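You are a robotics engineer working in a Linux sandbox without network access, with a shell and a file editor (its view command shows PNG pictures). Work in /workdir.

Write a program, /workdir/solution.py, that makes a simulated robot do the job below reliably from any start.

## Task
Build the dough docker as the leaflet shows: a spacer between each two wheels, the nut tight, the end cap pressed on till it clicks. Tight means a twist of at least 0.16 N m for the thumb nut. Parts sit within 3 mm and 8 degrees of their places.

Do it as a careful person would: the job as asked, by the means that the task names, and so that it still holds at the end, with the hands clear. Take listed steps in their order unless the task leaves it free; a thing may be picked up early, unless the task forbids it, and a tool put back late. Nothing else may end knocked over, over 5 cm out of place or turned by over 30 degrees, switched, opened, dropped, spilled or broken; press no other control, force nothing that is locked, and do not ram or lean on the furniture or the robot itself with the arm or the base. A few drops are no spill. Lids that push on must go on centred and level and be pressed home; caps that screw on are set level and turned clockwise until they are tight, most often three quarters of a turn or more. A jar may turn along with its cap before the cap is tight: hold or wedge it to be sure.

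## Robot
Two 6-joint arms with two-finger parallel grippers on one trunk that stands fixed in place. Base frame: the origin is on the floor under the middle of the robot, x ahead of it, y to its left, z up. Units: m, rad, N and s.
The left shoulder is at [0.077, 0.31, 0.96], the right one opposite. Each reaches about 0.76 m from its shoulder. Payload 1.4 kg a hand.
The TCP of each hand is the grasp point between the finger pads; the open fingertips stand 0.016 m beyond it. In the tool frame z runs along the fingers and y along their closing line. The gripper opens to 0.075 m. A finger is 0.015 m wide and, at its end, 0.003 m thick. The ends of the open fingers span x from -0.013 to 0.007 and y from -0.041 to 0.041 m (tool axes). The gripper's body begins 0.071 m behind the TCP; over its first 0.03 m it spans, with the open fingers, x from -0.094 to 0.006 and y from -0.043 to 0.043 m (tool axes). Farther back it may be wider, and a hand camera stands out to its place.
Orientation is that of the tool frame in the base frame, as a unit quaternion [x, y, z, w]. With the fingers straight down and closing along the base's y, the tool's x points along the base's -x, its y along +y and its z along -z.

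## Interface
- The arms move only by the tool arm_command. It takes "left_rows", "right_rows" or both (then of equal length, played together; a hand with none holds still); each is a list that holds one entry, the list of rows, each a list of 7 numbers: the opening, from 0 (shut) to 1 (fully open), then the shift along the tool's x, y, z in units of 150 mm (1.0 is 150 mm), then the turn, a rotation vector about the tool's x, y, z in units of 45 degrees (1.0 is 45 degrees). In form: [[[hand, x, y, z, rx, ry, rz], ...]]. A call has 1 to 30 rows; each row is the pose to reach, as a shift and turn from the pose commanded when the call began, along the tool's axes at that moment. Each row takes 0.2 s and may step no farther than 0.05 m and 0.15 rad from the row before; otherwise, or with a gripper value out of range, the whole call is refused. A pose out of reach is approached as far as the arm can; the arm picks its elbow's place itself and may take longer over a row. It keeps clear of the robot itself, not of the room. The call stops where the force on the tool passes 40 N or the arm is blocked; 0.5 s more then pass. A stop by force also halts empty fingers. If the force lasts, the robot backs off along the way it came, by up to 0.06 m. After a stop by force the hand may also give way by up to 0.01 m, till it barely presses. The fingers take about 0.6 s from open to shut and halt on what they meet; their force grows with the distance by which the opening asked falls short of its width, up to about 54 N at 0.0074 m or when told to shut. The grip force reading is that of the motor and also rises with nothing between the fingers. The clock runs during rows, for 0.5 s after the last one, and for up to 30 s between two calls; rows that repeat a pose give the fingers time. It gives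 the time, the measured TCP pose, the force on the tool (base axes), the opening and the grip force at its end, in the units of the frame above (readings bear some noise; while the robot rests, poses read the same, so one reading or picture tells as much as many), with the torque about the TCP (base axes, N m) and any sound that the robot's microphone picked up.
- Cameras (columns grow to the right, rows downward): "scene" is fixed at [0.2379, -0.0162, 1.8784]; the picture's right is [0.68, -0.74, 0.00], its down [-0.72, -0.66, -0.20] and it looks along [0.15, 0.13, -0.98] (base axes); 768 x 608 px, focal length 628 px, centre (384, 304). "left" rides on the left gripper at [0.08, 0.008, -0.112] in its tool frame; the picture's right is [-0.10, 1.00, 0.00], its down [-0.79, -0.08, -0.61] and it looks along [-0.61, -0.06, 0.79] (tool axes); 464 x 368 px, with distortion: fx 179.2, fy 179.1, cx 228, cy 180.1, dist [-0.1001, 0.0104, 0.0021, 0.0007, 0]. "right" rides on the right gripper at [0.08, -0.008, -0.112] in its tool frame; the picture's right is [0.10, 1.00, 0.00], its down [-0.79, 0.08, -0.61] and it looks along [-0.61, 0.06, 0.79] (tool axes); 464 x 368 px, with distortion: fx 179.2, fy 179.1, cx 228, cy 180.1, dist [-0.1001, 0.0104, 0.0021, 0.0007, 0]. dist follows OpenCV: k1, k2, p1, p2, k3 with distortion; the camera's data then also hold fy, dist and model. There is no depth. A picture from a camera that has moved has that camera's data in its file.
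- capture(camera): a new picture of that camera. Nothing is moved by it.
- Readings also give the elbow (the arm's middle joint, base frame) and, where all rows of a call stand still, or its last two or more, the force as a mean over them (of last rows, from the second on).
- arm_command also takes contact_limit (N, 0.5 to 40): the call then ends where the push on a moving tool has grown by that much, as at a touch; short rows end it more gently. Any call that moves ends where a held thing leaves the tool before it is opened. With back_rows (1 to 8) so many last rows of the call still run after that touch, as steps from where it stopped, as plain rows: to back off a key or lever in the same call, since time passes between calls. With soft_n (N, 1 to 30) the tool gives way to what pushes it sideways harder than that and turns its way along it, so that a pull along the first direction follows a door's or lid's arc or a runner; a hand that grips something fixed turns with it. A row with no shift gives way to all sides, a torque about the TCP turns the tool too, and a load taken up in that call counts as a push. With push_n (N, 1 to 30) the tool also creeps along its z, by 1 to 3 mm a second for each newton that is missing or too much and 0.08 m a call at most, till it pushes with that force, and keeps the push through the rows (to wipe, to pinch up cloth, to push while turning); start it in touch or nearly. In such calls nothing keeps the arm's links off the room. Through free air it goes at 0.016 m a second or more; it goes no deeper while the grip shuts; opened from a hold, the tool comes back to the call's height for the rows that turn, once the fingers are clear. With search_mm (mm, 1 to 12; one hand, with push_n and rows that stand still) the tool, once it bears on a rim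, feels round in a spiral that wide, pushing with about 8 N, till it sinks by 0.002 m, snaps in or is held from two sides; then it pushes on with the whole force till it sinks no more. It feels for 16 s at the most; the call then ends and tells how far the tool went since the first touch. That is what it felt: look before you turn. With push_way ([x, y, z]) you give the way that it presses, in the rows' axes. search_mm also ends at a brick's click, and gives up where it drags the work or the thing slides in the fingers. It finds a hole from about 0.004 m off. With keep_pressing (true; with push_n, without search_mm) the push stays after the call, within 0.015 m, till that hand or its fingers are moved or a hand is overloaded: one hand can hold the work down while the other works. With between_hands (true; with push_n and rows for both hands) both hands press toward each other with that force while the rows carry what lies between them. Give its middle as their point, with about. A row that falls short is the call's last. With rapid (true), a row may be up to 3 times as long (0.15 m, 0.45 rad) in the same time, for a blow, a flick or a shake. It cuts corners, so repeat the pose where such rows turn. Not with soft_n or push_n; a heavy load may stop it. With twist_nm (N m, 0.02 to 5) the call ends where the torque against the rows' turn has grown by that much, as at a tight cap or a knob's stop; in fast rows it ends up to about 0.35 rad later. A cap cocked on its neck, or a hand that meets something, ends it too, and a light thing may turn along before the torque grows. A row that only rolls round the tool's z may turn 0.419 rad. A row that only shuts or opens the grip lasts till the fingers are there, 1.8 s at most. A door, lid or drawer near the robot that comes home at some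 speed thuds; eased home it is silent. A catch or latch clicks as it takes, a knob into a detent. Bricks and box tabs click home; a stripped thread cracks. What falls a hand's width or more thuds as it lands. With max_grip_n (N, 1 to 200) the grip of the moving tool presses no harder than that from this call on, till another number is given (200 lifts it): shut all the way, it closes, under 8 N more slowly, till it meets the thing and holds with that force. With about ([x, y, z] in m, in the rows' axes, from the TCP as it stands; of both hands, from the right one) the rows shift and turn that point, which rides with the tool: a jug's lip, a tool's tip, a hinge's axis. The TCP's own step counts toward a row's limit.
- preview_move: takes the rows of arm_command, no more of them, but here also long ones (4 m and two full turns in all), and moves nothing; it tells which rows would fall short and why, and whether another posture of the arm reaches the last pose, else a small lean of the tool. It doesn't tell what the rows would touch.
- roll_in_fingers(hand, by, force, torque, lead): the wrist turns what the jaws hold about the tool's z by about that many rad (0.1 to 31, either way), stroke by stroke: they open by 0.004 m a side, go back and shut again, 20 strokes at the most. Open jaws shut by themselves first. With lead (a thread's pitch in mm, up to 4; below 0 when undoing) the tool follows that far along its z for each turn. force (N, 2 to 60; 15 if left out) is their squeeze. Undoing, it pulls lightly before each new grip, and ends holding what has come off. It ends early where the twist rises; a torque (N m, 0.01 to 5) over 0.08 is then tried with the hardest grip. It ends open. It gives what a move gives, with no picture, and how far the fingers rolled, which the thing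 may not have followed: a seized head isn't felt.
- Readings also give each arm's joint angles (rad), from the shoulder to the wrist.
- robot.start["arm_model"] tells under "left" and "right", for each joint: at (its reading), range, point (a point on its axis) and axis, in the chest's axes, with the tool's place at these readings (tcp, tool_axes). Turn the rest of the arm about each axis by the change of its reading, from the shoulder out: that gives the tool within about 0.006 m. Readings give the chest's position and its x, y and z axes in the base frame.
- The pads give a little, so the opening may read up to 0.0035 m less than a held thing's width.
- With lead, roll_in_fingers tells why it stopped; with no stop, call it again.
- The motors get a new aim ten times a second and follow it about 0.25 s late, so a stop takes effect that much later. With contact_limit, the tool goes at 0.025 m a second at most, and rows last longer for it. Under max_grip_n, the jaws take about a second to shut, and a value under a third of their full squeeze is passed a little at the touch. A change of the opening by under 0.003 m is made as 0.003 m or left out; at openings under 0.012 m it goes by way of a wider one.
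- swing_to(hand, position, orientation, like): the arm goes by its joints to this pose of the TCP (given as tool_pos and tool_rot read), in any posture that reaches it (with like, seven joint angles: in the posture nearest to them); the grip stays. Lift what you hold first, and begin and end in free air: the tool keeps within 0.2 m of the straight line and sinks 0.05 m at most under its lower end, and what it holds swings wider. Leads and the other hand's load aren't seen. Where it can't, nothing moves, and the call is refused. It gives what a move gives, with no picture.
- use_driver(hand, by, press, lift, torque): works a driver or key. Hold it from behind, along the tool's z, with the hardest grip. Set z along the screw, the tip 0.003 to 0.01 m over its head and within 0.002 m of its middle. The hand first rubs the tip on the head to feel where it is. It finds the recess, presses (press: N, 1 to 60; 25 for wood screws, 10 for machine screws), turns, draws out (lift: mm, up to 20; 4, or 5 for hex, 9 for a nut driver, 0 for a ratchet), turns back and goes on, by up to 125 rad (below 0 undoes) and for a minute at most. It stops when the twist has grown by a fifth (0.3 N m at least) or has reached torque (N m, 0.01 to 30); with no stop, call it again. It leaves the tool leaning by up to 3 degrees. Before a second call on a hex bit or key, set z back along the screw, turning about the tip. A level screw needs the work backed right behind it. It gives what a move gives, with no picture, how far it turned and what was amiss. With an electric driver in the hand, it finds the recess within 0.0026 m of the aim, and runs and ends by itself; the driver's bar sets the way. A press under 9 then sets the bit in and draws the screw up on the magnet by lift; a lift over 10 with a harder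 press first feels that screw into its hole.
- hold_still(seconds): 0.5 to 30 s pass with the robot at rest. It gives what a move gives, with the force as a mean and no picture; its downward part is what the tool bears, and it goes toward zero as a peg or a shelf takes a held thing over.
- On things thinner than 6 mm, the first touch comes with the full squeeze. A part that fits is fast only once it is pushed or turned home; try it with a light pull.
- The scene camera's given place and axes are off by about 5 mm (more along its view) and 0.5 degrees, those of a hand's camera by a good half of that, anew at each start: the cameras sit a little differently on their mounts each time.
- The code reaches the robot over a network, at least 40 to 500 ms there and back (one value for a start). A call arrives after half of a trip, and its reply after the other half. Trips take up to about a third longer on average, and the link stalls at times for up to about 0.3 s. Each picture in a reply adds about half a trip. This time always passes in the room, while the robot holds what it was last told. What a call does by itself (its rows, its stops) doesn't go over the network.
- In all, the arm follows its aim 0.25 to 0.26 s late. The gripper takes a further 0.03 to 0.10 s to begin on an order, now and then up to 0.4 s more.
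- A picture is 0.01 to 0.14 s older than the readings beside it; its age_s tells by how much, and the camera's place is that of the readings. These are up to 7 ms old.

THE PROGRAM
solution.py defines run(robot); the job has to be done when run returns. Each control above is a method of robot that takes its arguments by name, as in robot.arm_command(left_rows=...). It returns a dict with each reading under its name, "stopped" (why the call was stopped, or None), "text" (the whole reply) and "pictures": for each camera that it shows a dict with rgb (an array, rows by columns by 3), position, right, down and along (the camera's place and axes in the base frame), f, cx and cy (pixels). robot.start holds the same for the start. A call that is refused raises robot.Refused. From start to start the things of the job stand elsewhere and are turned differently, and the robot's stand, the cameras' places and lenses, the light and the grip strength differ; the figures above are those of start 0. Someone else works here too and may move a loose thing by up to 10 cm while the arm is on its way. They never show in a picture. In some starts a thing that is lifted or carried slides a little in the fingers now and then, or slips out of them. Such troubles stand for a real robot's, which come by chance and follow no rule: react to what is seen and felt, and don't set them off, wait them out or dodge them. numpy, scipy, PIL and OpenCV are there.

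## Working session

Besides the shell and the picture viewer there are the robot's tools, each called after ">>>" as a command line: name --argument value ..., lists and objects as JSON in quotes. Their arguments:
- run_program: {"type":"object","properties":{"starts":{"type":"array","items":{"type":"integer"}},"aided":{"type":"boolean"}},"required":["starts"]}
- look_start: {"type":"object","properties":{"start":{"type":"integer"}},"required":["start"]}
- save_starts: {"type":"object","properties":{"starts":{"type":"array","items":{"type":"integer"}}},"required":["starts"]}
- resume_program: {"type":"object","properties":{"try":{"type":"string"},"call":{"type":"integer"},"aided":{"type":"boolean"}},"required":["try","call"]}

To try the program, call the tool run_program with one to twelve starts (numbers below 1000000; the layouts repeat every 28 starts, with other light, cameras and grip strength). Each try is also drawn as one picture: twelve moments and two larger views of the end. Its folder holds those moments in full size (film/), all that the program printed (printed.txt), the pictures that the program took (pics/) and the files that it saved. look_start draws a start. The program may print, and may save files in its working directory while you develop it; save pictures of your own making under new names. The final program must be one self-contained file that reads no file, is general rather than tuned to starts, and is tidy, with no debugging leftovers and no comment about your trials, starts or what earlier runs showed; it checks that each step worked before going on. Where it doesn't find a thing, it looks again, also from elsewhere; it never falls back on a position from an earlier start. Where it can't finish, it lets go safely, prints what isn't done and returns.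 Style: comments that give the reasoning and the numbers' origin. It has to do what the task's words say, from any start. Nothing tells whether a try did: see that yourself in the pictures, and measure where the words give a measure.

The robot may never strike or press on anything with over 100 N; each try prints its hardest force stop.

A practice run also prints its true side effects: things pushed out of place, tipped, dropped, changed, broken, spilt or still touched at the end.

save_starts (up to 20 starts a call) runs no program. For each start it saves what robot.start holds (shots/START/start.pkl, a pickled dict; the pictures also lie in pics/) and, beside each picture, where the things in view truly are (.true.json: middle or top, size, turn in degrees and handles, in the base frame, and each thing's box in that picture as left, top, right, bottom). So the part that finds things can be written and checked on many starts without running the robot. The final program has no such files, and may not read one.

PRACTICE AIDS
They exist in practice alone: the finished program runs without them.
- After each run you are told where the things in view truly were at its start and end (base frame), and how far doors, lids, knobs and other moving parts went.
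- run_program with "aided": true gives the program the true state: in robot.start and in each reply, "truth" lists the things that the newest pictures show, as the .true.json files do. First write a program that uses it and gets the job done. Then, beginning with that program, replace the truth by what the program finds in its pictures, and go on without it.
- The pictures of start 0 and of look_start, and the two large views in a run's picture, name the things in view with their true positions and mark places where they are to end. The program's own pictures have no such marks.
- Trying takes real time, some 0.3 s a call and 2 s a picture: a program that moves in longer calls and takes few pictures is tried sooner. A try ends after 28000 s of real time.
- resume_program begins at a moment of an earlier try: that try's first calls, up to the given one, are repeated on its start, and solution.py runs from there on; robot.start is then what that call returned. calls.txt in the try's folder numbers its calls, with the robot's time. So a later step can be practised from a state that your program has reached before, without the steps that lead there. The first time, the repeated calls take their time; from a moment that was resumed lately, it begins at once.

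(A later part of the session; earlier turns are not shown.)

```bash
cd /workdir; cat w/src/c_model.py w/src/d_arm.py
```

```text
# ------------------------------------------------------------------------------------------------- calibration

class Chain:
    """An arm's six joints as robot.start describes them."""
    JOINTS = [0, 1, 3, 4, 5, 6]  # the third reading belongs to no joint

    def __init__(self, model, chest):
        self.rest, self.limits, points, axes = (np.array(model[key])[self.JOINTS]
                                                for key in ('at', 'range', 'point', 'axis'))
        self.points, self.axes = points + chest, axes / np.linalg.norm(axes, axis=1)[:, None]
        self.tool = pose(model['tcp'] + chest, Rotation.from_matrix(np.transpose(model['tool_axes'])).as_matrix())

    def forward(self, q):
        """The tool's pose, and each joint's axis and a point on it."""
        T, axes, points = np.eye(4), [], []
        for axis, point, angle in zip(self.axes, self.points, q - self.rest):
            axes.append(T[:3, :3] @ axis)
            points.append(apply(T, point))
            T = T @ turn(axis * angle, point)
        return T @ self.tool, np.array(axes), np.array(points)

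    def inverse(self, goal, q=None):
        """Joint angles for a tool pose, elbow up, and their least distance from a limit (below 0: out of reach)."""
        if q is None:
            q = np.array([np.arctan2(*(goal[:2, 3] - self.points[0, :2])[::-1]), 0.7, 1.3, 0.6, 1.57, 0.0])
        for _ in range(25):
            T, axes, points = self.forward(q)
            error = np.r_[goal[:3, 3] - T[:3, 3], 0.3 * rotvec(goal[:3, :3] @ T[:3, :3].T)]
            if np.linalg.norm(error) < 2e-5:
                return q, min((q - self.limits[:, 0]).min(), (self.limits[:, 1] - q).min())
            J = np.c_[np.cross(axes, T[:3, 3] - points), 0.3 * axes].T
            step = np.linalg.solve(J.T @ J + 1e-5 * np.eye(6), J.T @ error)
            q = q + step * min(1, 0.5 / np.abs(step).max())
        return q, -1.0


class Posture:
    """What an arm's errors depend on: its joints' axes, the weight that each carries and the way each last went."""

    def __init__(self, chain, q, ways):
        tool, self.axes, self.points = chain.forward(q)
        p = self.points
        # Rough masses (kg) and their middles, from the upper arm out; the fitted sag takes up their scale.
        links = [(1.2, (p[1] + p[2]) / 2), (0.9, (p[2] + p[3]) / 2), (0.4, p[4]), (0.4, p[5]),
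                 (0.7, p[5] + 0.07 * tool[:3, 2])]
        load = [np.cross(sum(m * (c - p[j]) for m, c in links[max(j - 1, 0):]), -9.81 * UP) @ self.axes[j]
                for j in range(6)]
        self.causes = np.hstack([np.eye(6), np.diag(load), np.diag(ways)])


class Fit:
    """Unknowns with priors, fitted to the pixels of points in all pictures so far."""

    def __init__(self):
        self.x, self.prior, self.spread = np.zeros(0), np.zeros(0), np.zeros(0)
        self.cov = np.zeros((0, 0))
        self.shots = []

    def unknowns(self, mean, spread):
        """Add unknowns; gives their indices."""
        n, spread = len(self.x), np.asarray(spread, float)
        self.x, self.prior, self.spread = np.r_[self.x, mean], np.r_[self.prior, mean], np.r_[self.spread, spread]
        cov = np.diag(self.spread ** 2)
        cov[:n, :n] = self.cov
        self.cov = cov
        return np.arange(n, len(self.x))

    def predict(self, shot, marks):
        """The pixels of marks in a shot, and their derivatives by the unknowns and by the shot's own shake."""
        T, by_camera = shot.camera.place(self.x, shot)
        T = shot.shaken(T)
        marks = np.array(marks)
        points = self.x[marks]
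        uv, by_point = shot.lens.slopes(T, points)
        by_pose = np.concatenate([-by_point, np.cross(by_point, (points - T[:3, 3])[:, None])], 2)
        J = np.zeros((len(marks), 2, len(self.x)))
        J[:, :, shot.camera.index] = by_pose @ by_camera
        for i, mark in enumerate(marks):
            J[i][:, mark] += by_point[i]
        return uv, J, by_pose @ shot.play

    def solve(self, rounds=2):
        """Gauss-Newton steps, with each shot's shake eliminated and with little weight on stray pixels."""
        for _ in range(rounds):
            H, g = np.diag(self.spread ** -2.0), (self.prior - self.x) / self.spread ** 2
            back = []
            for shot in self.shots:
                if not shot.seen:
                    continue
                marks, pixels, sharpness = zip(*shot.seen)
                uv, J, S = self.predict(shot, marks)
                W = np.array(sharpness)
                r = np.einsum('nij,nj->ni', W, pixels - uv)
                trust = 1 / np.sqrt(1 + (r ** 2).sum(1) / 9) if shot.settled else np.ones(len(r))
                W = W * trust[:, None, None]
                r, J, S = (r * trust[:, None]).ravel(), (W @ J).reshape(r.size, -1), (W @ S).reshape(-1, 6)
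                own = np.linalg.inv(S.T @ S + np.eye(6))
                pull, link = S.T @ r - shot.shake, S.T @ J
                H += J.T @ J - link.T @ own @ link
                g += J.T @ r - link.T @ own @ pull
                back.append((shot, own, pull, link))
            self.cov = np.linalg.inv(H * np.outer(self.spread, self.spread)) * np.outer(self.spread, self.spread)
            step = self.cov @ g
            self.x = self.x + step
            for shot, own, pull, link in back:
                shot.shake, shot.settled = shot.shake + own @ (pull - link @ step), True

    def pair(self, shot, marks, kinds, parts):
        """Tell which of the parts found in a shot is which mark: {part's number: mark's number}.

        At first the camera's pose is too unsure to pair by distance. So each possible pair is tried as a start, and
        the others follow, the surest first, each narrowing down where the rest can be.
        """
        if not marks or not parts:
            return {}
        uv, J, S = self.predict(shot, marks)
        J, S = J.reshape(2 * len(marks), -1), S.reshape(-1, 6)
        start = 2 * J @ self.cov @ J.T + 2 * S @ S.T + np.eye(len(J))
        pixels = np.array([p['uv'] for p in parts])
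        alike = np.array([[p['kind'] == kind for kind in kinds] for p in parts])
        each = np.arange(len(marks))

        def gains(mean, cov, free):
            block = cov.reshape(len(marks), 2, len(marks), 2)[each, :, each]
            d = pixels[:, None] - mean
            far = np.einsum('pmi,mij,pmj->pm', d, np.linalg.inv(block), d)
            # The log odds against a part that has come to lie there by chance, one in some 10^5 pixels.
            return np.where(free & (far < 16), 10 - far / 2 - np.log(np.linalg.det(block)) / 2, -np.inf)

        best, best_pairs = 0, {}
        first = gains(uv, start, alike)
        for seed in map(tuple, np.argwhere(np.isfinite(first))):
            if best_pairs.get(seed[0]) == seed[1]:
                continue
            mean, cov, free, gain, (p, m), total, pairs = uv, start, alike.copy(), first, seed, 0, {}
            while gain[p, m] > 0:
                total, pairs[p], free[p], free[:, m] = total + gain[p, m], m, False, False
                rows = np.s_[2 * m:2 * m + 2]
                K = cov[:, rows] @ np.linalg.inv(cov[rows, rows])
                mean, cov = mean + (K @ (pixels[p] - mean[m])).reshape(-1, 2), cov - K @ cov[rows]
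                cov[rows, rows] += np.eye(2)
                gain = gains(mean, cov, free)
                p, m = np.unravel_index(gain.argmax(), gain.shape)
            if total > best:
                best, best_pairs = total, pairs
        return best_pairs


class Shot:
    """What the fit keeps of a picture. seen lists (a point's unknowns, its pixel, the pixel's 2 x 2 weight)."""

    def __init__(self, camera, lens, read, posture=None):
        self.camera, self.lens, self.read, self.posture = camera, lens, read, posture
        self.shake, self.seen, self.settled = np.zeros(6), [], False
        # The joints' play leaves each hand picture a small error of its own: play @ shake, with shake of spread 1.
        self.play = np.zeros((6, 6))
        if posture is not None:
            by_joint = np.c_[np.cross(posture.axes, read[:3, 3] - posture.points), posture.axes].T
            by_joint = by_joint * [0.001, 0.0003, 0.0003, 0.0008, 0.0012, 0.0012]
            self.play = np.linalg.cholesky(by_joint @ by_joint.T + np.diag([0.0001] * 3 + [0.0005] * 3) ** 2)

    def shaken(self, T):
        e = self.play @ self.shake
        return pose(T[:3, 3] + e[:3], rot(e[3:]) @ T[:3, :3])

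    def place(self, x):
        return self.shaken(self.camera.place(x, self)[0])


class Mount:
    """A camera that sits a little off its given pose: a shift and a turn in its own axes."""

    def __init__(self, fit, shift, angle):
        self.index = fit.unknowns(np.zeros(6), [shift, shift, 2 * shift] + [angle] * 3)

    def place(self, x, shot):
        """The camera's pose, and the derivatives of its shift and turn by the unknowns."""
        e = x[self.index]
        return shot.read @ pose(e[:3], rot(e[3:])), np.kron(np.eye(2), shot.read[:3, :3])


class ArmErrors:
    """How an arm differs from its readings: each joint's offset, sag and backlash, and the seat of its base."""

    def __init__(self, fit):
        # The spreads follow the robot's description: some degrees in all, most of it in the wrist.
        joints = [0.02, 0.02, 0.02, 0.05, 0.05, 0.05] + [0.003, 0.003, 0.003, 0.01, 0.01, 0.01] + [0.003] * 6
        self.own = fit.unknowns(np.zeros(24), joints + [0.008] * 3 + [0.01] * 3)
        self.mount = Mount(fit, 0.0025, 0.004)
        self.index = np.r_[self.own, self.mount.index]

    def drift(self, x, posture):
        """The motion that takes the hand from where it is read to where it is, and the true axes and points."""
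        e, base = x[self.own], posture.points[0]
        D, axes, points = shifted(turn(e[21:], base), e[18:21]), [], []
        for axis, point, angle in zip(posture.axes, posture.points, posture.causes @ e[:18]):
            axes.append(D[:3, :3] @ axis)
            points.append(apply(D, point))
            D = D @ turn(axis * angle, point)
        return D, np.array(axes), np.array(points)

    def place(self, x, shot):
        D, axes, points = self.drift(x, shot.posture)
        T = D @ self.mount.place(x, shot)[0]
        by_joint = np.c_[np.cross(axes, T[:3, 3] - points), axes].T
        by_base = np.eye(6)
        by_base[:3, 3:] = np.cross(np.eye(3), T[:3, 3] - points[0]).T
        return T, np.hstack([by_joint @ shot.posture.causes, by_base, np.kron(np.eye(2), T[:3, :3])])


# -------------------------------------------------------------------------------------------------------- arms

def between(A, B, share):
    """The pose that lies a share of the way from A to B."""
    R = A[:3, :3] @ rot(share * rotvec(A[:3, :3].T @ B[:3, :3]))
    return pose(A[:3, 3] + share * (B[:3, 3] - A[:3, 3]), R)


def steps(A, B, stride):
    """Poses from A (left out) to B, no farther apart than a stride (m) or 0.13 rad (a row allows 0.15)."""
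    n = int(np.ceil(max(np.linalg.norm(B[:3, 3] - A[:3, 3]) / stride,
                        np.linalg.norm(rotvec(A[:3, :3].T @ B[:3, :3])) / 0.13, 1e-9)))
    return [between(A, B, (i + 1) / n) for i in range(n)]


def camera_pose(picture):
    axes = np.c_[picture['right'], picture['down'], picture['along']]
    return pose(picture['position'], Rotation.from_matrix(axes).as_matrix())


class Arm:
    """One arm. Poses are true ones, except where a name says that they are as read or as commanded."""
    CAMERA = {'left': pose([0.0802, 0.0079, -0.1116], rot([-0.4959, -0.5473, 1.6017])),  # in the tool frame
              'right': pose([0.0799, -0.0077, -0.1116], rot([-0.5332, -0.4836, 1.4158]))}

    def __init__(self, robot, side, fit):
        self.robot, self.side, self.fit, self.camera = robot, side, fit, self.CAMERA[side]
        self.chain = Chain(robot.start['arm_model'][side], np.round(robot.start['chest position'], 3))
        self.errors = ArmErrors(fit)
        self.base = self.chain.points[0, :2]
        self.q, self.ways, self.opening, self.shot = self.chain.rest, np.zeros(6), OPEN, None
        self.held, self.on_axle = None, False
        self.note(robot.start)
        self.commanded = self.read

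    def note(self, reply):
        side = self.side
        q = np.array(reply[side + '_joint angles'])[Chain.JOINTS]
        self.ways = np.clip(self.ways + (q - self.q) / 0.003, -1, 1)
        self.q, self.width, self.reply = q, reply[side + '_grip_width'], reply
        self.read = pose(reply[side + '_tool_pos'], Rotation.from_quat(reply[side + '_tool_rot']).as_matrix())
        self.force, self.torque = np.array(reply[side + '_force']), np.array(reply[side + '_wrist_torque'])
        self.shot = None

    def posture(self):
        return Posture(self.chain, self.q, self.ways)

    def tool(self):
        """Where the hand is: by its picture, if it has taken one here, as that pose is the finest reading."""
        if self.shot is None:
            return self.errors.drift(self.fit.x, self.posture())[0] @ self.read
        return self.shot.place(self.fit.x) @ inv(self.mounted())

    def mounted(self):
        """The camera's true pose in the tool frame."""
        e = self.fit.x[self.errors.mount.index]
        return self.camera @ pose(e[:3], rot(e[3:]))

    def solve(self, goal):
        """The reading at which the hand is at a pose, the joint angles there and their distance from a limit."""
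        read, q = goal, None
        for _ in range(3):
            q, slack = self.chain.inverse(read, q)
            read = inv(self.errors.drift(self.fit.x, Posture(self.chain, q, np.zeros(6)))[0]) @ goal
        return read, q, slack

    def play(self, commands, openings=None, **options):
        """Send poses as rows, one each, and tell why the arm stopped, if it did."""
        openings = [self.opening] * len(commands) if openings is None else openings
        for i in range(0, len(commands), 30):
            rows = []
            for T, opening in zip(commands[i:i + 30], openings[i:i + 30]):
                step = inv(self.commanded) @ T
                rows.append([float(v) for v in (np.clip(opening / OPEN, 0, 1), *step[:3, 3] / 0.15,
                                                *rotvec(step[:3, :3]) / (np.pi / 4))])
            reply = self.robot.arm_command(**{self.side + '_rows': [rows]}, **options)
            self.note(reply)
            stopped = reply['stopped'] or ('out of reach' if 'out of reach' in reply['text'] else None)
            self.commanded, self.opening = (self.read if stopped or 'push_n' in options else T), opening
            if stopped:
                return stopped
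        return None

    def path(self, goals, stride):
        commands = [self.commanded]
        for goal in goals:
            commands += steps(commands[-1], self.solve(goal)[0], stride)
        return commands[1:]

    def move(self, *goals, stride=0.03, settle=False, **options):
        """Go through some poses in straight lines."""
        commands = self.path(goals, stride)
        if settle:
            commands += self.shiver(commands[-1])
        stopped = self.play(commands, **options)
        if settle:
            self.ways = np.zeros(6)
        return stopped

    def trim(self, share=1.0):
        """Count the next rows from where the hand is, not from its aim, which it misses by some millimetres."""
        read = inv(self.errors.drift(self.fit.x, Posture(self.chain, self.q, np.zeros(6)))[0]) @ self.tool()
        self.commanded = between(self.commanded, read, share)

    def heading(self, place):
        return np.arctan2(*(place[:2] - self.base)[::-1])

    def shiver(self, command, size=0.005, n=10):
        """A dying level zigzag. Friction holds each joint up to 0.01 rad short of its aim; this shakes it free."""
        out = np.r_[command[:2, 3] - self.base, 0]
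        way = (rot(UP * 0.6) @ out / np.linalg.norm(out) + 0.6 * UP) * size
        return [shifted(command, way * (-1) ** i * (1 - i / (n - 1))) for i in range(n)]

    def grip(self, opening, **options):
        self.opening = opening
        return self.play([self.commanded] * 3, **options)

    def solids(self, tool=None):
        """The hand as convex point sets, for what it hides in a picture."""
        tool = self.tool() if tool is None else tool
        body = [(x, y, z) for x in (0.008, -0.094) for y in (-0.06, 0.06) for z in (-0.052, -0.1)]
        fingers = finger_solids(-1, self.width) + finger_solids(1, self.width)
        return [apply(tool, s) for s in fingers + [body]]
```

```bash
cd /workdir; cat w/src/e_bench.py w/src/f_plan.py
```

```text
# --------------------------------------------------------------------------------------------- the work bench

def box(x0, x1, y0, y1, z0, z1):
    return np.array([(x, y, z) for x in (x0, x1) for y in (y0, y1) for z in (z0, z1)])


class Part:
    def __init__(self, fit, kind, place, yaw):
        self.fit, self.kind, self.yaw, self.sightings = fit, kind, yaw, 0
        self.mark = fit.unknowns([*place[:2], TABLE + SIZE[kind][1] / 2], [0.05, 0.05, 0.0001])

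    @property
    def place(self):
        return self.fit.x[self.mark]


class Bench:
    """What is known of the table, the jig and the arms, and the looking that keeps it up to date."""

    def __init__(self, robot):
        self.robot, self.fit = robot, Fit()
        self.arms = {side: Arm(robot, side, self.fit) for side in ('left', 'right')}
        self.overhead = Mount(self.fit, 0.006, 0.01)
        self.parts, self.screws, self.jig, self.axle_marks = [], [], None, {}
        self.stacked = []
        self.fingertips = {}

    def axle(self, z):
        """The point of the axle's middle line at a height."""
        if not self.axle_marks:
            return apply(self.jig, UP * z)
        return np.r_[self.fit.x[next(iter(self.axle_marks.values()))][:2], z]

    def stack_top(self):
        return FOOT + sum(SIZE[kind][1] for kind in self.stacked)

    def jig_solids(self):
        solids = [box(0.035, 0.058, -0.008, 0.008, TABLE, 0.834), box(0.055, 0.17, -0.014, 0.014, 0.81, 0.84),
                  box(0.105, 0.162, -0.022, 0.022, TABLE, 0.825),
                  np.r_[ring(0.004) + UP * FOOT, ring(0.004) + UP * TIP]]
        if self.stacked:
            radius = max(map(outer_radius, self.stacked))
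            solids.append(np.r_[ring(radius) + UP * FOOT, ring(radius) + UP * self.stack_top()])
        return [apply(self.jig, s) for s in solids]

    def weight(self, view, place, pixels=0.2):
        """A pixel's weight: the matching's own scatter, and 0.15 mm for what the models leave out."""
        scale = view.lens.K[0, 0] / np.linalg.norm(place - view.T[:3, 3])
        return np.eye(2) / np.hypot(pixels, 0.00015 * scale)

    def look(self, arm=None, picture=None):
        """Take a picture with a hand's camera or the overhead one, and fit it in."""
        name = arm.side if arm else 'scene'
        picture = picture or self.robot.capture(camera=name)['pictures'][name]
        if arm:
            shot = arm.shot = Shot(arm.errors, Lens(picture), camera_pose(picture), arm.posture())
        else:
            shot = Shot(self.overhead, Lens(picture), camera_pose(picture))
        self.fit.shots.append(shot)
        view = View(picture, shot.place(self.fit.x))
        for again in range(3):
            self.mask(view, arm)
            found = view.loose_parts()
            shot.seen, shot.settled = [], False
            self.fit.solve(1 if again else 0)
            pairs = self.fit.pair(shot, [p.mark for p in self.parts], [p.kind for p in self.parts], found)
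            for i, k in pairs.items():
                part = self.parts[k]
                shot.seen.append((part.mark, found[i]['uv'],
                                  self.weight(view, part.place, 0.2 if found[i]['clean'] else 0.8)))
            self.fit.solve(2 if len(self.fit.shots) < 30 else 1)
            before, view.T = view.T, shot.place(self.fit.x)
            if np.linalg.norm(rotvec(before[:3, :3].T @ view.T[:3, :3])) < 0.01:
                break
        self.mask(view, arm)
        self.update_parts(view, shot, found, pairs)
        self.update_jig(view, shot)
        if arm:
            self.update_axle(view, shot, arm)
            self.fit_mount(view, arm)
        self.fit.solve(1)
        view.T = shot.place(self.fit.x)
        return view

    def mask(self, view, arm, jig=True, held=True):
        """Mark what the hands, the parts in them and the jig hide."""
        view.hidden[:] = 0
        for other in self.arms.values():
            tool = view.T @ inv(arm.mounted()) if other is arm else other.tool()
            solids = other.solids(tool)
            if other.held and (held or other is not arm):
                solids += [apply(tool @ other.held.pose, s) for s in part_solids(other.held.kind)]
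            view.hide([s for s in solids if other is arm or view.shows(s, -60).all()])
        if jig and self.jig is not None:
            view.hide(self.jig_solids())

    def update_parts(self, view, shot, found, pairs):
        """Parts that are gone from their places are struck off, and those in new places are added."""
        kept = set()
        for i, k in list(pairs.items()):
            part = self.parts[k]
            off = np.linalg.norm(view.px(part.place) - found[i]['uv'])
            if found[i]['clean'] and off * self.weight(view, part.place)[0, 0] > 5:
                shot.seen = [s for s in shot.seen if s[0] is not part.mark]
                del pairs[i]
                continue
            kept.add(k)
            if found[i]['clean']:
                part.yaw, part.sightings = found[i]['yaw'], part.sightings + 1
        fresh = [(f, view.hit(f['uv'], TABLE + SIZE[f['kind']][1] / 2)) for i, f in enumerate(found) if i not in pairs]
        parts = []
        for k, part in enumerate(self.parts):
            spots = part.place + ring(SIZE[part.kind][0] * 0.7, 8)
            bare = view.shows(spots).all() and sample(view.wood, view.px(spots)).mean() > 0.8
            taken = any(f['clean'] and np.linalg.norm(place - part.place) < 0.012 for f, place in fresh)
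            if k in kept or not (bare or taken):
                parts.append(part)
        for f, place in fresh:
            if all(np.linalg.norm(place - part.place) > 0.012 for part in parts):
                part = Part(self.fit, f['kind'], place, f['yaw'])
                part.sightings = int(f['clean'])
                shot.seen.append((part.mark, f['uv'], self.weight(view, place, 0.2 if f['clean'] else 0.8)))
                parts.append(part)
        self.parts = parts

    def update_jig(self, view, shot):
        """The four screws of the jig's plate stay in sight when the loose parts are gone."""
        if self.jig is None:
            self.jig = view.jig()
            if self.jig is None:
                return
            self.screws = [None] * len(SCREWS)
        for i, place in enumerate(apply(self.jig, SCREWS)):
            mark = self.screws[i]
            uv = view.screw(place, 0.01) if mark is None else view.screw(self.fit.x[mark], 0.003)
            if uv is not None:
                if mark is None:
                    mark = self.screws[i] = self.fit.unknowns(view.hit(uv, place[2]), [0.02, 0.02, 0.001])
                shot.seen.append((mark, uv, self.weight(view, place, 0.25)))
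        known = [i for i, mark in enumerate(self.screws) if mark is not None]
        if len(known) >= 3:
            given, seen = np.array(SCREWS)[known] @ [1, 1j, 0], self.fit.x[[self.screws[i] for i in known]] @ [1, 1j, 0]
            yaw = np.angle(np.vdot(given - given.mean(), seen - seen.mean()))
            origin = seen.mean() - given.mean() * np.exp(1j * yaw)
            self.jig = pose([origin.real, origin.imag, 0], rot(UP * yaw))

    def update_axle(self, view, shot, arm):
        """The frame lies loose in its jig, so the axle itself is measured, on its bare shaft, from close by."""
        if self.jig is None or arm.on_axle or np.linalg.norm(self.axle(TIP) - view.T[:3, 3]) > 0.23:
            return
        self.mask(view, arm, jig=False)
        sight = view.T[:3, 3] - self.axle(THREAD)
        lowest = self.stack_top() + 0.008 + PIN_REACH * sight[2] / np.linalg.norm(sight[:2])
        for z in (0.84, 0.858, 0.876):
            found = view.rod(self.axle(z), 0.008, 0.004) if z > lowest else None
            if found:
                if not self.axle_marks:
                    xy = self.fit.unknowns(self.axle(z)[:2], [0.02, 0.02])
                    self.axle_marks = {h: np.r_[xy, self.fit.unknowns([h], [1e-5])] for h in (0.84, 0.858, 0.876)}
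                shot.seen.append((self.axle_marks[z], found[0], np.array([found[1] / 0.7, [0, 0]])))

    def age_axle(self):
        """A touch may have shifted the frame within its play: older sightings of the axle count less."""
        for shot in self.fit.shots:
            for mark, _, weight in shot.seen:
                if any(mark is m for m in self.axle_marks.values()):
                    weight *= 0.8

    def fit_mount(self, view, arm):
        """The fingertips show how the camera sits on its hand."""
        done = [s for s in self.fit.shots if s.camera is arm.errors.mount]
        if len(done) >= 6 or arm.opening < OPEN or arm.width < OPEN - 0.001:
            return
        shot = Shot(arm.errors.mount, view.lens, arm.camera)
        for sign in (-1, 1):
            found = view.fingertip(view.T @ inv(arm.mounted()), sign, OPEN)
            if found:
                if (arm.side, sign) not in self.fingertips:
                    self.fingertips[arm.side, sign] = self.fit.unknowns(found[0], [0.0002] * 3)
                shot.seen.append((self.fingertips[arm.side, sign], found[1], np.eye(2) / 0.3))
        if shot.seen:
            self.fit.shots.append(shot)


# ---------------------------------------------------------------------------------------------------- planning

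# What stands round the work, in the jig's frame: x from, x to, y from, y to, top.
FIXTURES = np.array([
    (-0.031, 0.164, -0.036, 0.036, 0.751), (-0.024, 0.06, -0.022, 0.022, 0.762),  # the plate and its blocks
    (0.036, 0.17, -0.014, 0.014, 0.84), (0.105, 0.162, -0.024, 0.024, 0.835),  # the handle and its rest
    *[(0.185 + 0.02 * i, 0.6, -0.05, 0.8, TABLE + 0.05 * (i + 1)) for i in range(7)],  # the leaning leaflets
    (0.28, 0.5, -0.28, -0.09, 0.775), (0.1, 0.5, 0.43, 0.8, 0.785),  # the tins, the cakes
    (-0.3, 0.6, -1.0, -0.29, 0.875)])  # the counter
CARRY = 0.955  # the TCP's height on the way: a held part then passes the axle's tip by 0.02 m


def hand_spheres(width):
    """The hand with its camera as spheres in the tool frame: x, y, z, radius."""
    finger = [(0.003, 0.015, 0.003), (-0.005, 0.015, 0.003), (0.003, 0.007, 0.004), (-0.013, 0.007, 0.003),
              (0.003, -0.003, 0.006), (-0.024, -0.003, 0.004), (0, -0.017, 0.009), (-0.02, -0.017, 0.007),
              (-0.04, -0.017, 0.005), *[(x, z, t) for x in (-0.005, -0.025, -0.045, -0.065) for z, t in
                                        ((-0.036, 0.017), (-0.052, 0.026))], (-0.085, -0.052, 0.02)]
    spheres = [(x, sign * (width + t) / 2, z, t / 2) for x, z, t in finger for sign in (-1, 1)]
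    spheres += [(x, y, -0.08, 0.02) for x in (-0.078, -0.055, -0.033, -0.01) for y in (-0.036, -0.012, 0.012, 0.036)]
    spheres += [(-0.044, 0, z, 0.035) for z in (-0.11, -0.135, -0.16)]
    return np.array(spheres + [(x, 0, -0.122, 0.012) for x in (0, 0.02, 0.04, 0.06)] + [(0.085, 0, -0.12, 0.019)])


def grasp_pose(place, yaw, pitch):
    """The hand round a part on the table: the fingers' lowest corner just clear of the top, and the part's axis in
    the middle of the pads as they are 3 mm above that corner."""
    R = aim(yaw, pitch)
    ahead = min(0.0015 * (1 / np.tan(pitch) - np.tan(pitch)), 0.004)
    corner = np.r_[place[:2], TABLE + 0.0003] - ahead * rot(UP * yaw)[:, 0]
    return pose(corner - R @ [0.004, 0, FINGER_END], R)


def ready_width(kind):
    return 2 * outer_radius(kind) + (0.008 if kind == 'wheel' else 0.011)


class Planner:
    """Chooses poses and ways that the arms can reach and that keep them clear of everything else."""

    def __init__(self, bench):
        self.bench = bench

    def room(self, spheres, skip=None, axle=True):
        """The least distance of some spheres from the fixtures, the parts, the axle and the robot's beam."""
        bench, (points, radii) = self.bench, (spheres[:, :3], spheres[:, 3])
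        x, y, z = apply(inv(bench.jig), points).T[..., None]
        x0, x1, y0, y1, top = FIXTURES.T
        outside = [np.stack([np.maximum(x0 - x, x - x1), np.maximum(y0 - y, y - y1), z - top], -1)]
        posts = [(*p.place[:2], outer_radius(p.kind), TABLE + SIZE[p.kind][1]) for p in bench.parts if p is not skip]
        posts += [(*arm.base, 0.0, 0.0) for arm in bench.arms.values()]
        if axle:
            posts += [(*bench.axle(0)[:2], AXLE_RADIUS + 0.004, TIP),
                      (*bench.axle(0)[:2], PIN_REACH, bench.stack_top())]
        posts = np.array(posts)
        sideways = np.linalg.norm(points[:, None, :2] - posts[:, :2], axis=-1) - posts[:, 2]
        outside.append(np.stack([sideways, np.minimum(sideways, 0), z - posts[:, 3]], -1))
        outside = np.concatenate(outside, 1)
        distance = np.linalg.norm(np.maximum(outside, 0), axis=-1) + np.minimum(outside.max(-1), 0)
        return (distance.min(1) - radii).min()

    def hand_room(self, T, width, **options):
        spheres = hand_spheres(width)
        return self.room(np.c_[apply(T, spheres[:, :3]), spheres[:, 3]], **options)

    def slack(self, arm, T):
        """How far the joints are from their limits at a pose; below 0 if the forearm would meet something."""
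        _, q, slack = arm.solve(T)
        if slack > 0:
            p = arm.chain.forward(q)[2]
            links = np.vstack([np.linspace(p[i], p[i + 1], 4) for i in (2, 3, 4)])
            if self.room(np.c_[links, np.full(len(links), 0.04)]) < 0.005:
                return -1.0
        return slack

    def at_axle(self, arm, pitch, lowest):
        """The heading in which a hand of this pitch best works at the axle, down to a height; or None."""
        for swing in np.radians([0, -15, 15, -30, 30]):
            yaw = arm.heading(self.bench.axle(0)) + swing
            poses = [shifted(grasp_pose(self.bench.axle(0), yaw, pitch), UP * (z - TABLE))
                     for z in (TIP + 0.03, lowest)]
            if self.hand_room(poses[1], 0.05, axle=False) > 0.004 and all(self.slack(arm, T) > 0.08 for T in poses):
                return yaw
        return None

    def snap(self, part, yaw):
        """For a wheel, the nearest heading that puts each finger between two pins."""
        if part.kind != 'wheel':
            return yaw
        step = 2 * np.pi / PINS
        return yaw + (part.yaw + step / 2 - np.pi / 2 - yaw + step / 2) % step - step / 2

    def grasp(self, parts, arms, avoid=()):
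        """The best (part, arm, yaw, pitch, yaw at the axle) to take one of some parts with, or None.

        Fingers that point straight down reach only 0.45 m; 30 degrees of pitch reach 0.62 m, and at 50 degrees, with
        0.70 m, the camera is down at the table. A part stays level only if the pitch stays, so it must suit the axle
        too. The cost grows with odd postures, nearness to other things and nearness to the joints' limits.
        """
        options, works = [], {}
        for part in parts:
            for arm in arms:
                far = np.linalg.norm(part.place[:2] - arm.base)
                swings = range(-108, 109, 36) if part.kind == 'wheel' else range(-108, 109, 12)
                for pitch in (10, 20, 25, 30, 35, 40, 44, 47, 50):
                    if far > 0.51 + 0.004 * pitch:
                        continue
                    for swing in swings:
                        yaw = self.snap(part, arm.heading(part.place) + np.radians(swing))
                        cost = ((pitch - 30) / 15) ** 2 + ((yaw - arm.heading(part.place)) / 0.8) ** 2 + far
                        cost += sum(a is arm and np.linalg.norm(p - part.place) < 0.02 and abs(y - yaw) < 0.3
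                                    for a, p, y in avoid) * 2
                        options.append((cost, part, arm, yaw, np.radians(pitch)))
        best, plan = np.inf, None
        for cost, part, arm, yaw, pitch in sorted(options, key=lambda option: option[0]):
            if cost > best:
                break
            T = grasp_pose(part.place, yaw, pitch)
            room = self.hand_room(T, ready_width(part.kind), skip=part)
            cost += 6 * max(0, 1 - room / 0.007) ** 2
            if room < -0.001 or cost > best:
                continue
            if (arm, pitch) not in works:
                works[arm, pitch] = self.at_axle(arm, pitch, max(self.bench.stack_top(), 0.835))
            if works[arm, pitch] is None:
                continue
            slack = min(self.slack(arm, T), self.slack(arm, shifted(T, UP * 0.03)))
            cost += 3 * max(0, 1 - slack / 0.35) ** 2
            if slack > 0.04 and cost < best:
                best, plan = cost, (part, arm, yaw, pitch, works[arm, pitch])
        return plan

    def above(self, arm, T):
        """A pose at carrying height from which the hand can come down to T in a straight line."""
        if T[2, 3] > CARRY - 0.025:
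            return shifted(T, UP * max(0, CARRY - T[2, 3]))
        out = rot(UP * arm.heading(T[:3, 3]))[:, 0]
        best = None
        for shift in (0, -0.03, 0.04, -0.06, 0.08, 0.12):
            top = shifted(T, UP * (CARRY - T[2, 3]) + shift * out)
            way = [between(T, top, share) for share in (0.25, 0.5, 0.75, 1)]
            merit = min(min(self.slack(arm, P) / 0.1, self.hand_room(P, OPEN, axle=not arm.on_axle) / 0.008)
                        for P in way)
            if best is None or merit > best[0]:
                best = merit, top
            if merit > 1:
                break
        return best[1]

    def route(self, arm, goal):
        """Up, across and down. The way across bends round the arm's base, as the joints like it."""
        first, last = self.above(arm, arm.tool()), self.above(arm, goal)
        swing = arm.heading(last[:3, 3]) - arm.heading(first[:3, 3])
        base = np.r_[arm.base, 0]
        straight = turn(-UP * swing, base) @ last
        n = 1 + int(abs(swing) / 0.2)
        return [turn(UP * swing * i / n, base) @ between(first, straight, i / n) for i in range(n + 1)] + [goal]
```

```bash
cd /workdir; cat w/src/g_job.py w/dev.py
```

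```text
# ----------------------------------------------------------------------------------------------------- the job

class Held:
    """A part in a hand: its pose in the tool frame, and the grasp that took it."""

    def __init__(self, kind, pose_in_tool, taken_at, width):
        self.kind, self.pose, self.taken_at, self.width = kind, pose_in_tool, taken_at, width


class Job:
    def __init__(self, robot):
        self.bench = Bench(robot)
        self.planner = Planner(self.bench)
        self.arms, self.busy = list(self.bench.arms.values()), None

    def travel(self, arm, goal, **options):
        """Take a hand to a pose, after the other one has made room."""
        if self.busy not in (None, arm):
            self.park(self.busy)
        self.busy = arm
        stopped = arm.move(*self.planner.route(arm, goal), stride=0.03 if arm.held else 0.04, **options)
        if stopped:
            log('travel stopped', stopped, arm.reply['text'])
        return stopped

    def park(self, arm):
        side = np.sign(arm.base[1])
        rest = pose([*(arm.base + [0.25, side * 0.17]), 1.0], aim(side * 0.6, 0.25))
        arm.move(*self.planner.route(arm, rest), stride=0.04)
        self.busy = None

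    def survey(self):
        """Find the jig, then look at the table and the axle with each hand from the postures it will work in."""
        bench = self.bench
        bench.look(picture=bench.robot.start['pictures']['scene'])
        if bench.jig is None:
            raise Unfinished('the jig was not found')
        for arm in self.arms:
            self.park(arm)
        bench.look()
        self.arms = [arm for arm in self.arms if np.linalg.norm(bench.axle(0)[:2] - arm.base) < 0.64]
        for arm in self.arms:
            side = np.sign(arm.base[1])
            # Short of the axle (m), over its tip (m), pitch, the hand's swing and the arm's swing outwards (degrees).
            for back, over, pitch, swing, out in ((0.2, 0.09, 15, 0, 0), (0.12, 0.06, 15, 30, 22),
                                                  (0.1, 0.05, 25, -30, 22), (0.02, 0.05, 35, -30, 0),
                                                  (0.02, 0.045, 35, 30, 0), (0.03, 0.045, 25, 0, 0)):
                ahead = rot(UP * (arm.heading(bench.axle(0)) + side * np.radians(out)))[:, 0]
                far = max(np.linalg.norm(bench.axle(0)[:2] - arm.base) - back, 0.3)
                place = np.r_[arm.base, TIP + over] + far * ahead
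                for more in (0, 10, 20):
                    T = pose(place, aim(arm.heading(place) + np.radians(swing), np.radians(pitch + more)))
                    if self.planner.slack(arm, T) > 0.1 and self.planner.hand_room(T, OPEN) > 0.015:
                        self.travel(arm, T)
                        bench.look(arm)
                        break

    def follow(self, part):
        """The part as it is known now: itself, or the like one that has newly been seen close to its place."""
        near = [p for p in self.bench.parts if p.kind == part.kind and np.linalg.norm(p.place - part.place) < 0.006]
        return near[0] if near else None

    def see_held(self, arm, view, spread):
        """Refine the held part's place by its picture. spread is how unsure it is ahead, sideways and in height."""
        held, tool = arm.held, arm.tool()
        self.bench.mask(view, arm, jig=False, held=False)
        T = tool @ held.pose
        uv, score = view.match(held.kind, T)
        if score < 0.6:
            log('held unseen', score)
            return None
        expected, slope = view.lens.slopes(view.T, T[None, :3, 3])
        level = rot(UP * np.arctan2(-tool[0, 1], tool[1, 1])) * spread
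        A = slope[0] @ level
        shift = level @ A.T @ np.linalg.solve(A @ A.T + 0.3 ** 2 * np.eye(2), uv - expected[0])
        held.pose = inv(tool) @ shifted(T, shift)
        log('held px', uv - expected[0], 'score %.2f' % score)
        return np.linalg.norm(uv - expected[0])

    def pick(self, plan):
        """Take a part from the table; tells whether it is in the hand."""
        bench, (part, arm, yaw, pitch, _) = self.bench, plan
        arm.opening = ready_width(part.kind)
        if self.travel(arm, shifted(grasp_pose(part.place, yaw, pitch), UP * 0.03)):
            return False
        for height in (0.012, 0):
            sightings = part.sightings
            bench.look(arm)
            part = self.follow(part)
            if part is None:
                return False
            if height == 0:
                arm.trim()
            yaw = self.planner.snap(part, yaw)
            goal = shifted(grasp_pose(part.place, yaw, pitch), UP * height)
            arm.move(goal, stride=0.01 if height else 0.004, settle=height > 0)
        arm.grip(0, max_grip_n=GRIP)
        bench.parts.remove(part)
        arm.held = Held(part.kind, inv(arm.tool()) @ pose(part.place), goal, arm.width)
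        view = bench.look(arm)
        log('grasp off', (arm.tool() - goal)[:3, 3] * 1000, 'width %.1f' % (arm.width * 1000))
        arm.held.pose = inv(arm.tool()) @ pose(part.place, rot(UP * part.yaw))
        arm.held.pose[1, 3] = 0
        self.see_held(arm, view, [0.0006, 0.001, 0.0003])
        arm.move(shifted(goal, UP * 0.03), stride=0.01)
        return True

    def over_axle(self, arm, yaw, z, ahead=0.0):
        """The hand's pose that has the held part level and centred on the axle, with its underside at a height."""
        held = arm.held.pose
        R = held[:3, :3].T
        R = rot(UP * (yaw - np.arctan2(-R[0, 1], R[1, 1]))) @ R
        middle = self.bench.axle(z + SIZE[arm.held.kind][1] / 2) + ahead * rot(UP * yaw)[:, 0]
        return pose(middle - R @ held[:3, 3], R)

    def hover(self, arm, yaw, ahead):
        """Bring the held part to rest just over the tip."""
        for _ in range(3):
            view = self.bench.look(arm)
            self.see_held(arm, view, [0.0001, 0.0005, 0.0002])
            goal = self.over_axle(arm, yaw, TIP + 0.007, ahead)
            off = (arm.tool() - goal)[:3, 3]
            log('hover off', off @ rot(UP * yaw) * 1000)
            arm.trim()
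            if np.linalg.norm(off[:2]) < 0.0008:
                break
            arm.move(goal, settle=True)

    def thread_on(self, arm, yaw, depth):
        """Set the held part down on the tip until it sinks on; tells whether it did."""
        self.travel(arm, self.over_axle(arm, yaw, TIP + 0.007), settle=True)
        for ahead in (0, -0.0015, 0.0015, -0.003, 0.003):
            if ahead:
                arm.move(self.over_axle(arm, yaw, TIP + 0.007, ahead), stride=0.008, settle=True)
            self.hover(arm, yaw, ahead)
            goal = self.over_axle(arm, yaw, TIP - depth, ahead)
            arm.move(goal, stride=0.003)
            short = (arm.tool() - goal)[2, 3]
            log('peck', ahead, (arm.tool() - goal)[:3, 3] @ rot(UP * yaw) * 1000)
            self.bench.age_axle()
            if short < depth - 0.005:
                arm.on_axle = True
                return True
        return False

    def add(self, kind):
        """Put the next part on the stack."""
        bench = self.bench
        plan = self.planner.grasp([p for p in bench.parts if p.kind == kind], self.arms)
        part, arm, _, pitch, yaw = plan
        log('---', kind, arm.side, part.place, np.degrees([plan[2], pitch, yaw]))
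        if not self.pick(plan) or not self.thread_on(arm, yaw, 0.011):
            raise Unfinished('could not')
        # The tip may come up between the fingers as far as their roots; the part slides down the rest by itself.
        low = max(bench.stack_top() + 0.004, TIP - 0.062 / np.cos(pitch) - SIZE[kind][1] / 2)
        goal = self.over_axle(arm, yaw, low)
        arm.move(goal, stride=0.008)
        log('low', (arm.tool() - goal)[:3, 3] @ rot(UP * yaw) * 1000)
        arm.grip(arm.width + 0.012)
        log([l for l in arm.reply['text'].split('\n') if not l.startswith(('left', 'right', 'chest', 't:'))])
        arm.held = None
        bench.stacked.append(kind)
        arm.move(shifted(goal, UP * (TIP + 0.03 - low)), stride=0.02)
        arm.on_axle = False
        bench.look(arm)


GRIP = 30


def log(*a):
    print(*a)
import sys; sys.path.insert(0,'/workdir/w')
import pickle, time, json
import sol
from sol import *
from lib import Log, load
from vis import sheet, truth
np.set_printoptions(precision=2,suppress=True,linewidth=200)
def report(b,start=None):
    x=b.fit.x; sd=np.sqrt(np.diag(b.fit.cov))
    for a in b.arms.values():
        e=x[a.errors.index]
        print(a.side,'off',np.degrees(e[:6]),'sag',np.degrees(e[6:12]),'dir',np.degrees(e[12:18]),'bt',e[18:21]*1000,'br',np.degrees(e[21:24]),'mt',e[24:27]*1000,'mr',np.degrees(e[27:30]))
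    print('parts',{k:sum(p.kind==k for p in b.parts) for k in SIZE},'unknowns',len(x))
    if b.jig is not None: print('jig',b.jig[:2,3]*1000,np.degrees(rotvec(b.jig[:3,:3])[2]),[None if m is None else apply(inv(b.jig),x[m])*1000 for m in b.screws])
    if start is not None:
        T=truth(start); d=[min((t[1]-p.place for t in T if t[0]==p.kind),key=np.linalg.norm) for p in b.parts if p.kind!='cap']
        d=np.array(d)*1000; print('truth-est mean',d.mean(0),'sd',d.std(0))
def resid(b,shot):
    if not shot.seen: return '-'
    m,px,W=zip(*shot.seen); uv,_,_=b.fit.predict(shot,m); r=np.linalg.norm(px-uv,axis=1)
    return 'n %d med %.2f max %.2f shake %.1f'%(len(r),np.median(r),r.max(),np.linalg.norm(shot.shake))
class Fake:
    def __init__(s,start): s.start=start
import os
class Rob(Log):
    def __init__(s,robot,n=0): Log.__init__(s,robot); s.n=n
    def __getattr__(s,n):
        g=Log.__getattr__(s,n)
        def f(**kw):
            s.n+=1; r=g(**kw)
            return r
        return f
def startno(): return int(os.getcwd().split('start')[-1].split('_')[0])
def attach(j,r):
    j.bench.robot=r
    for a in j.bench.arms.values(): a.robot=r
def save(j,tag,extra=None):
    r=j.bench.robot; attach(j,None)
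    pickle.dump((j,r.n,extra),open('/workdir/w/ck/%s_%s.pkl'%(os.path.basename(os.getcwd()),tag),'wb'))
    attach(j,r); print('CK',tag,'call',r.n)
def restore(robot,name):
    j,n,extra=pickle.load(open('/workdir/w/ck/%s.pkl'%name,'rb')); attach(j,Rob(robot,n))
    return j,extra
def heading(a,p): d=p[:2]-a.base; return np.arctan2(d[1],d[0])
rad=np.radians
def st(a,lab,T=None):
    print(lab,'w %.1f'%(a.width*1000),'F',a.force,'M',a.torque,'g',a.reply[a.side+'_finger_force'],'' if T is None else (a.tool()-T)[:3,3]*1000,a.reply['stopped'] or '',[l for l in a.reply['text'].split('\n') if not l.startswith(('left','right','chest','t:'))])
def crops(run,idx,box=(150,90,310,220),S=3,n=4):
    L=load('/workdir/runs/'+run); pics=[p for n_,kw,r in L[1:] for p in r['pictures'].values()]
    sheet([cv2.resize(pics[i]['rgb'][box[1]:box[3],box[0]:box[2],::-1],None,fx=S,fy=S,interpolation=cv2.INTER_CUBIC) for i in (idx if idx else range(len(pics)))],n)
def replay(run,ck):
    """views of a run with their fitted poses: list of (call, View, shot)"""
    j,n,_=pickle.load(open('/workdir/w/ck/%s.pkl'%ck,'rb')); b=j.bench
    out=[]
    for i,(nm,kw,r) in enumerate(load('/workdir/runs/'+run)):
        for c,p in r['pictures'].items():
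            if nm=='start' or c=='scene': continue
            T=camera_pose(p); s=[s for s in b.fit.shots if s.posture is not None and np.allclose(s.read,T,atol=1e-7)]
            if s: out.append((i,c,p,s[0]))
    return j,out
```

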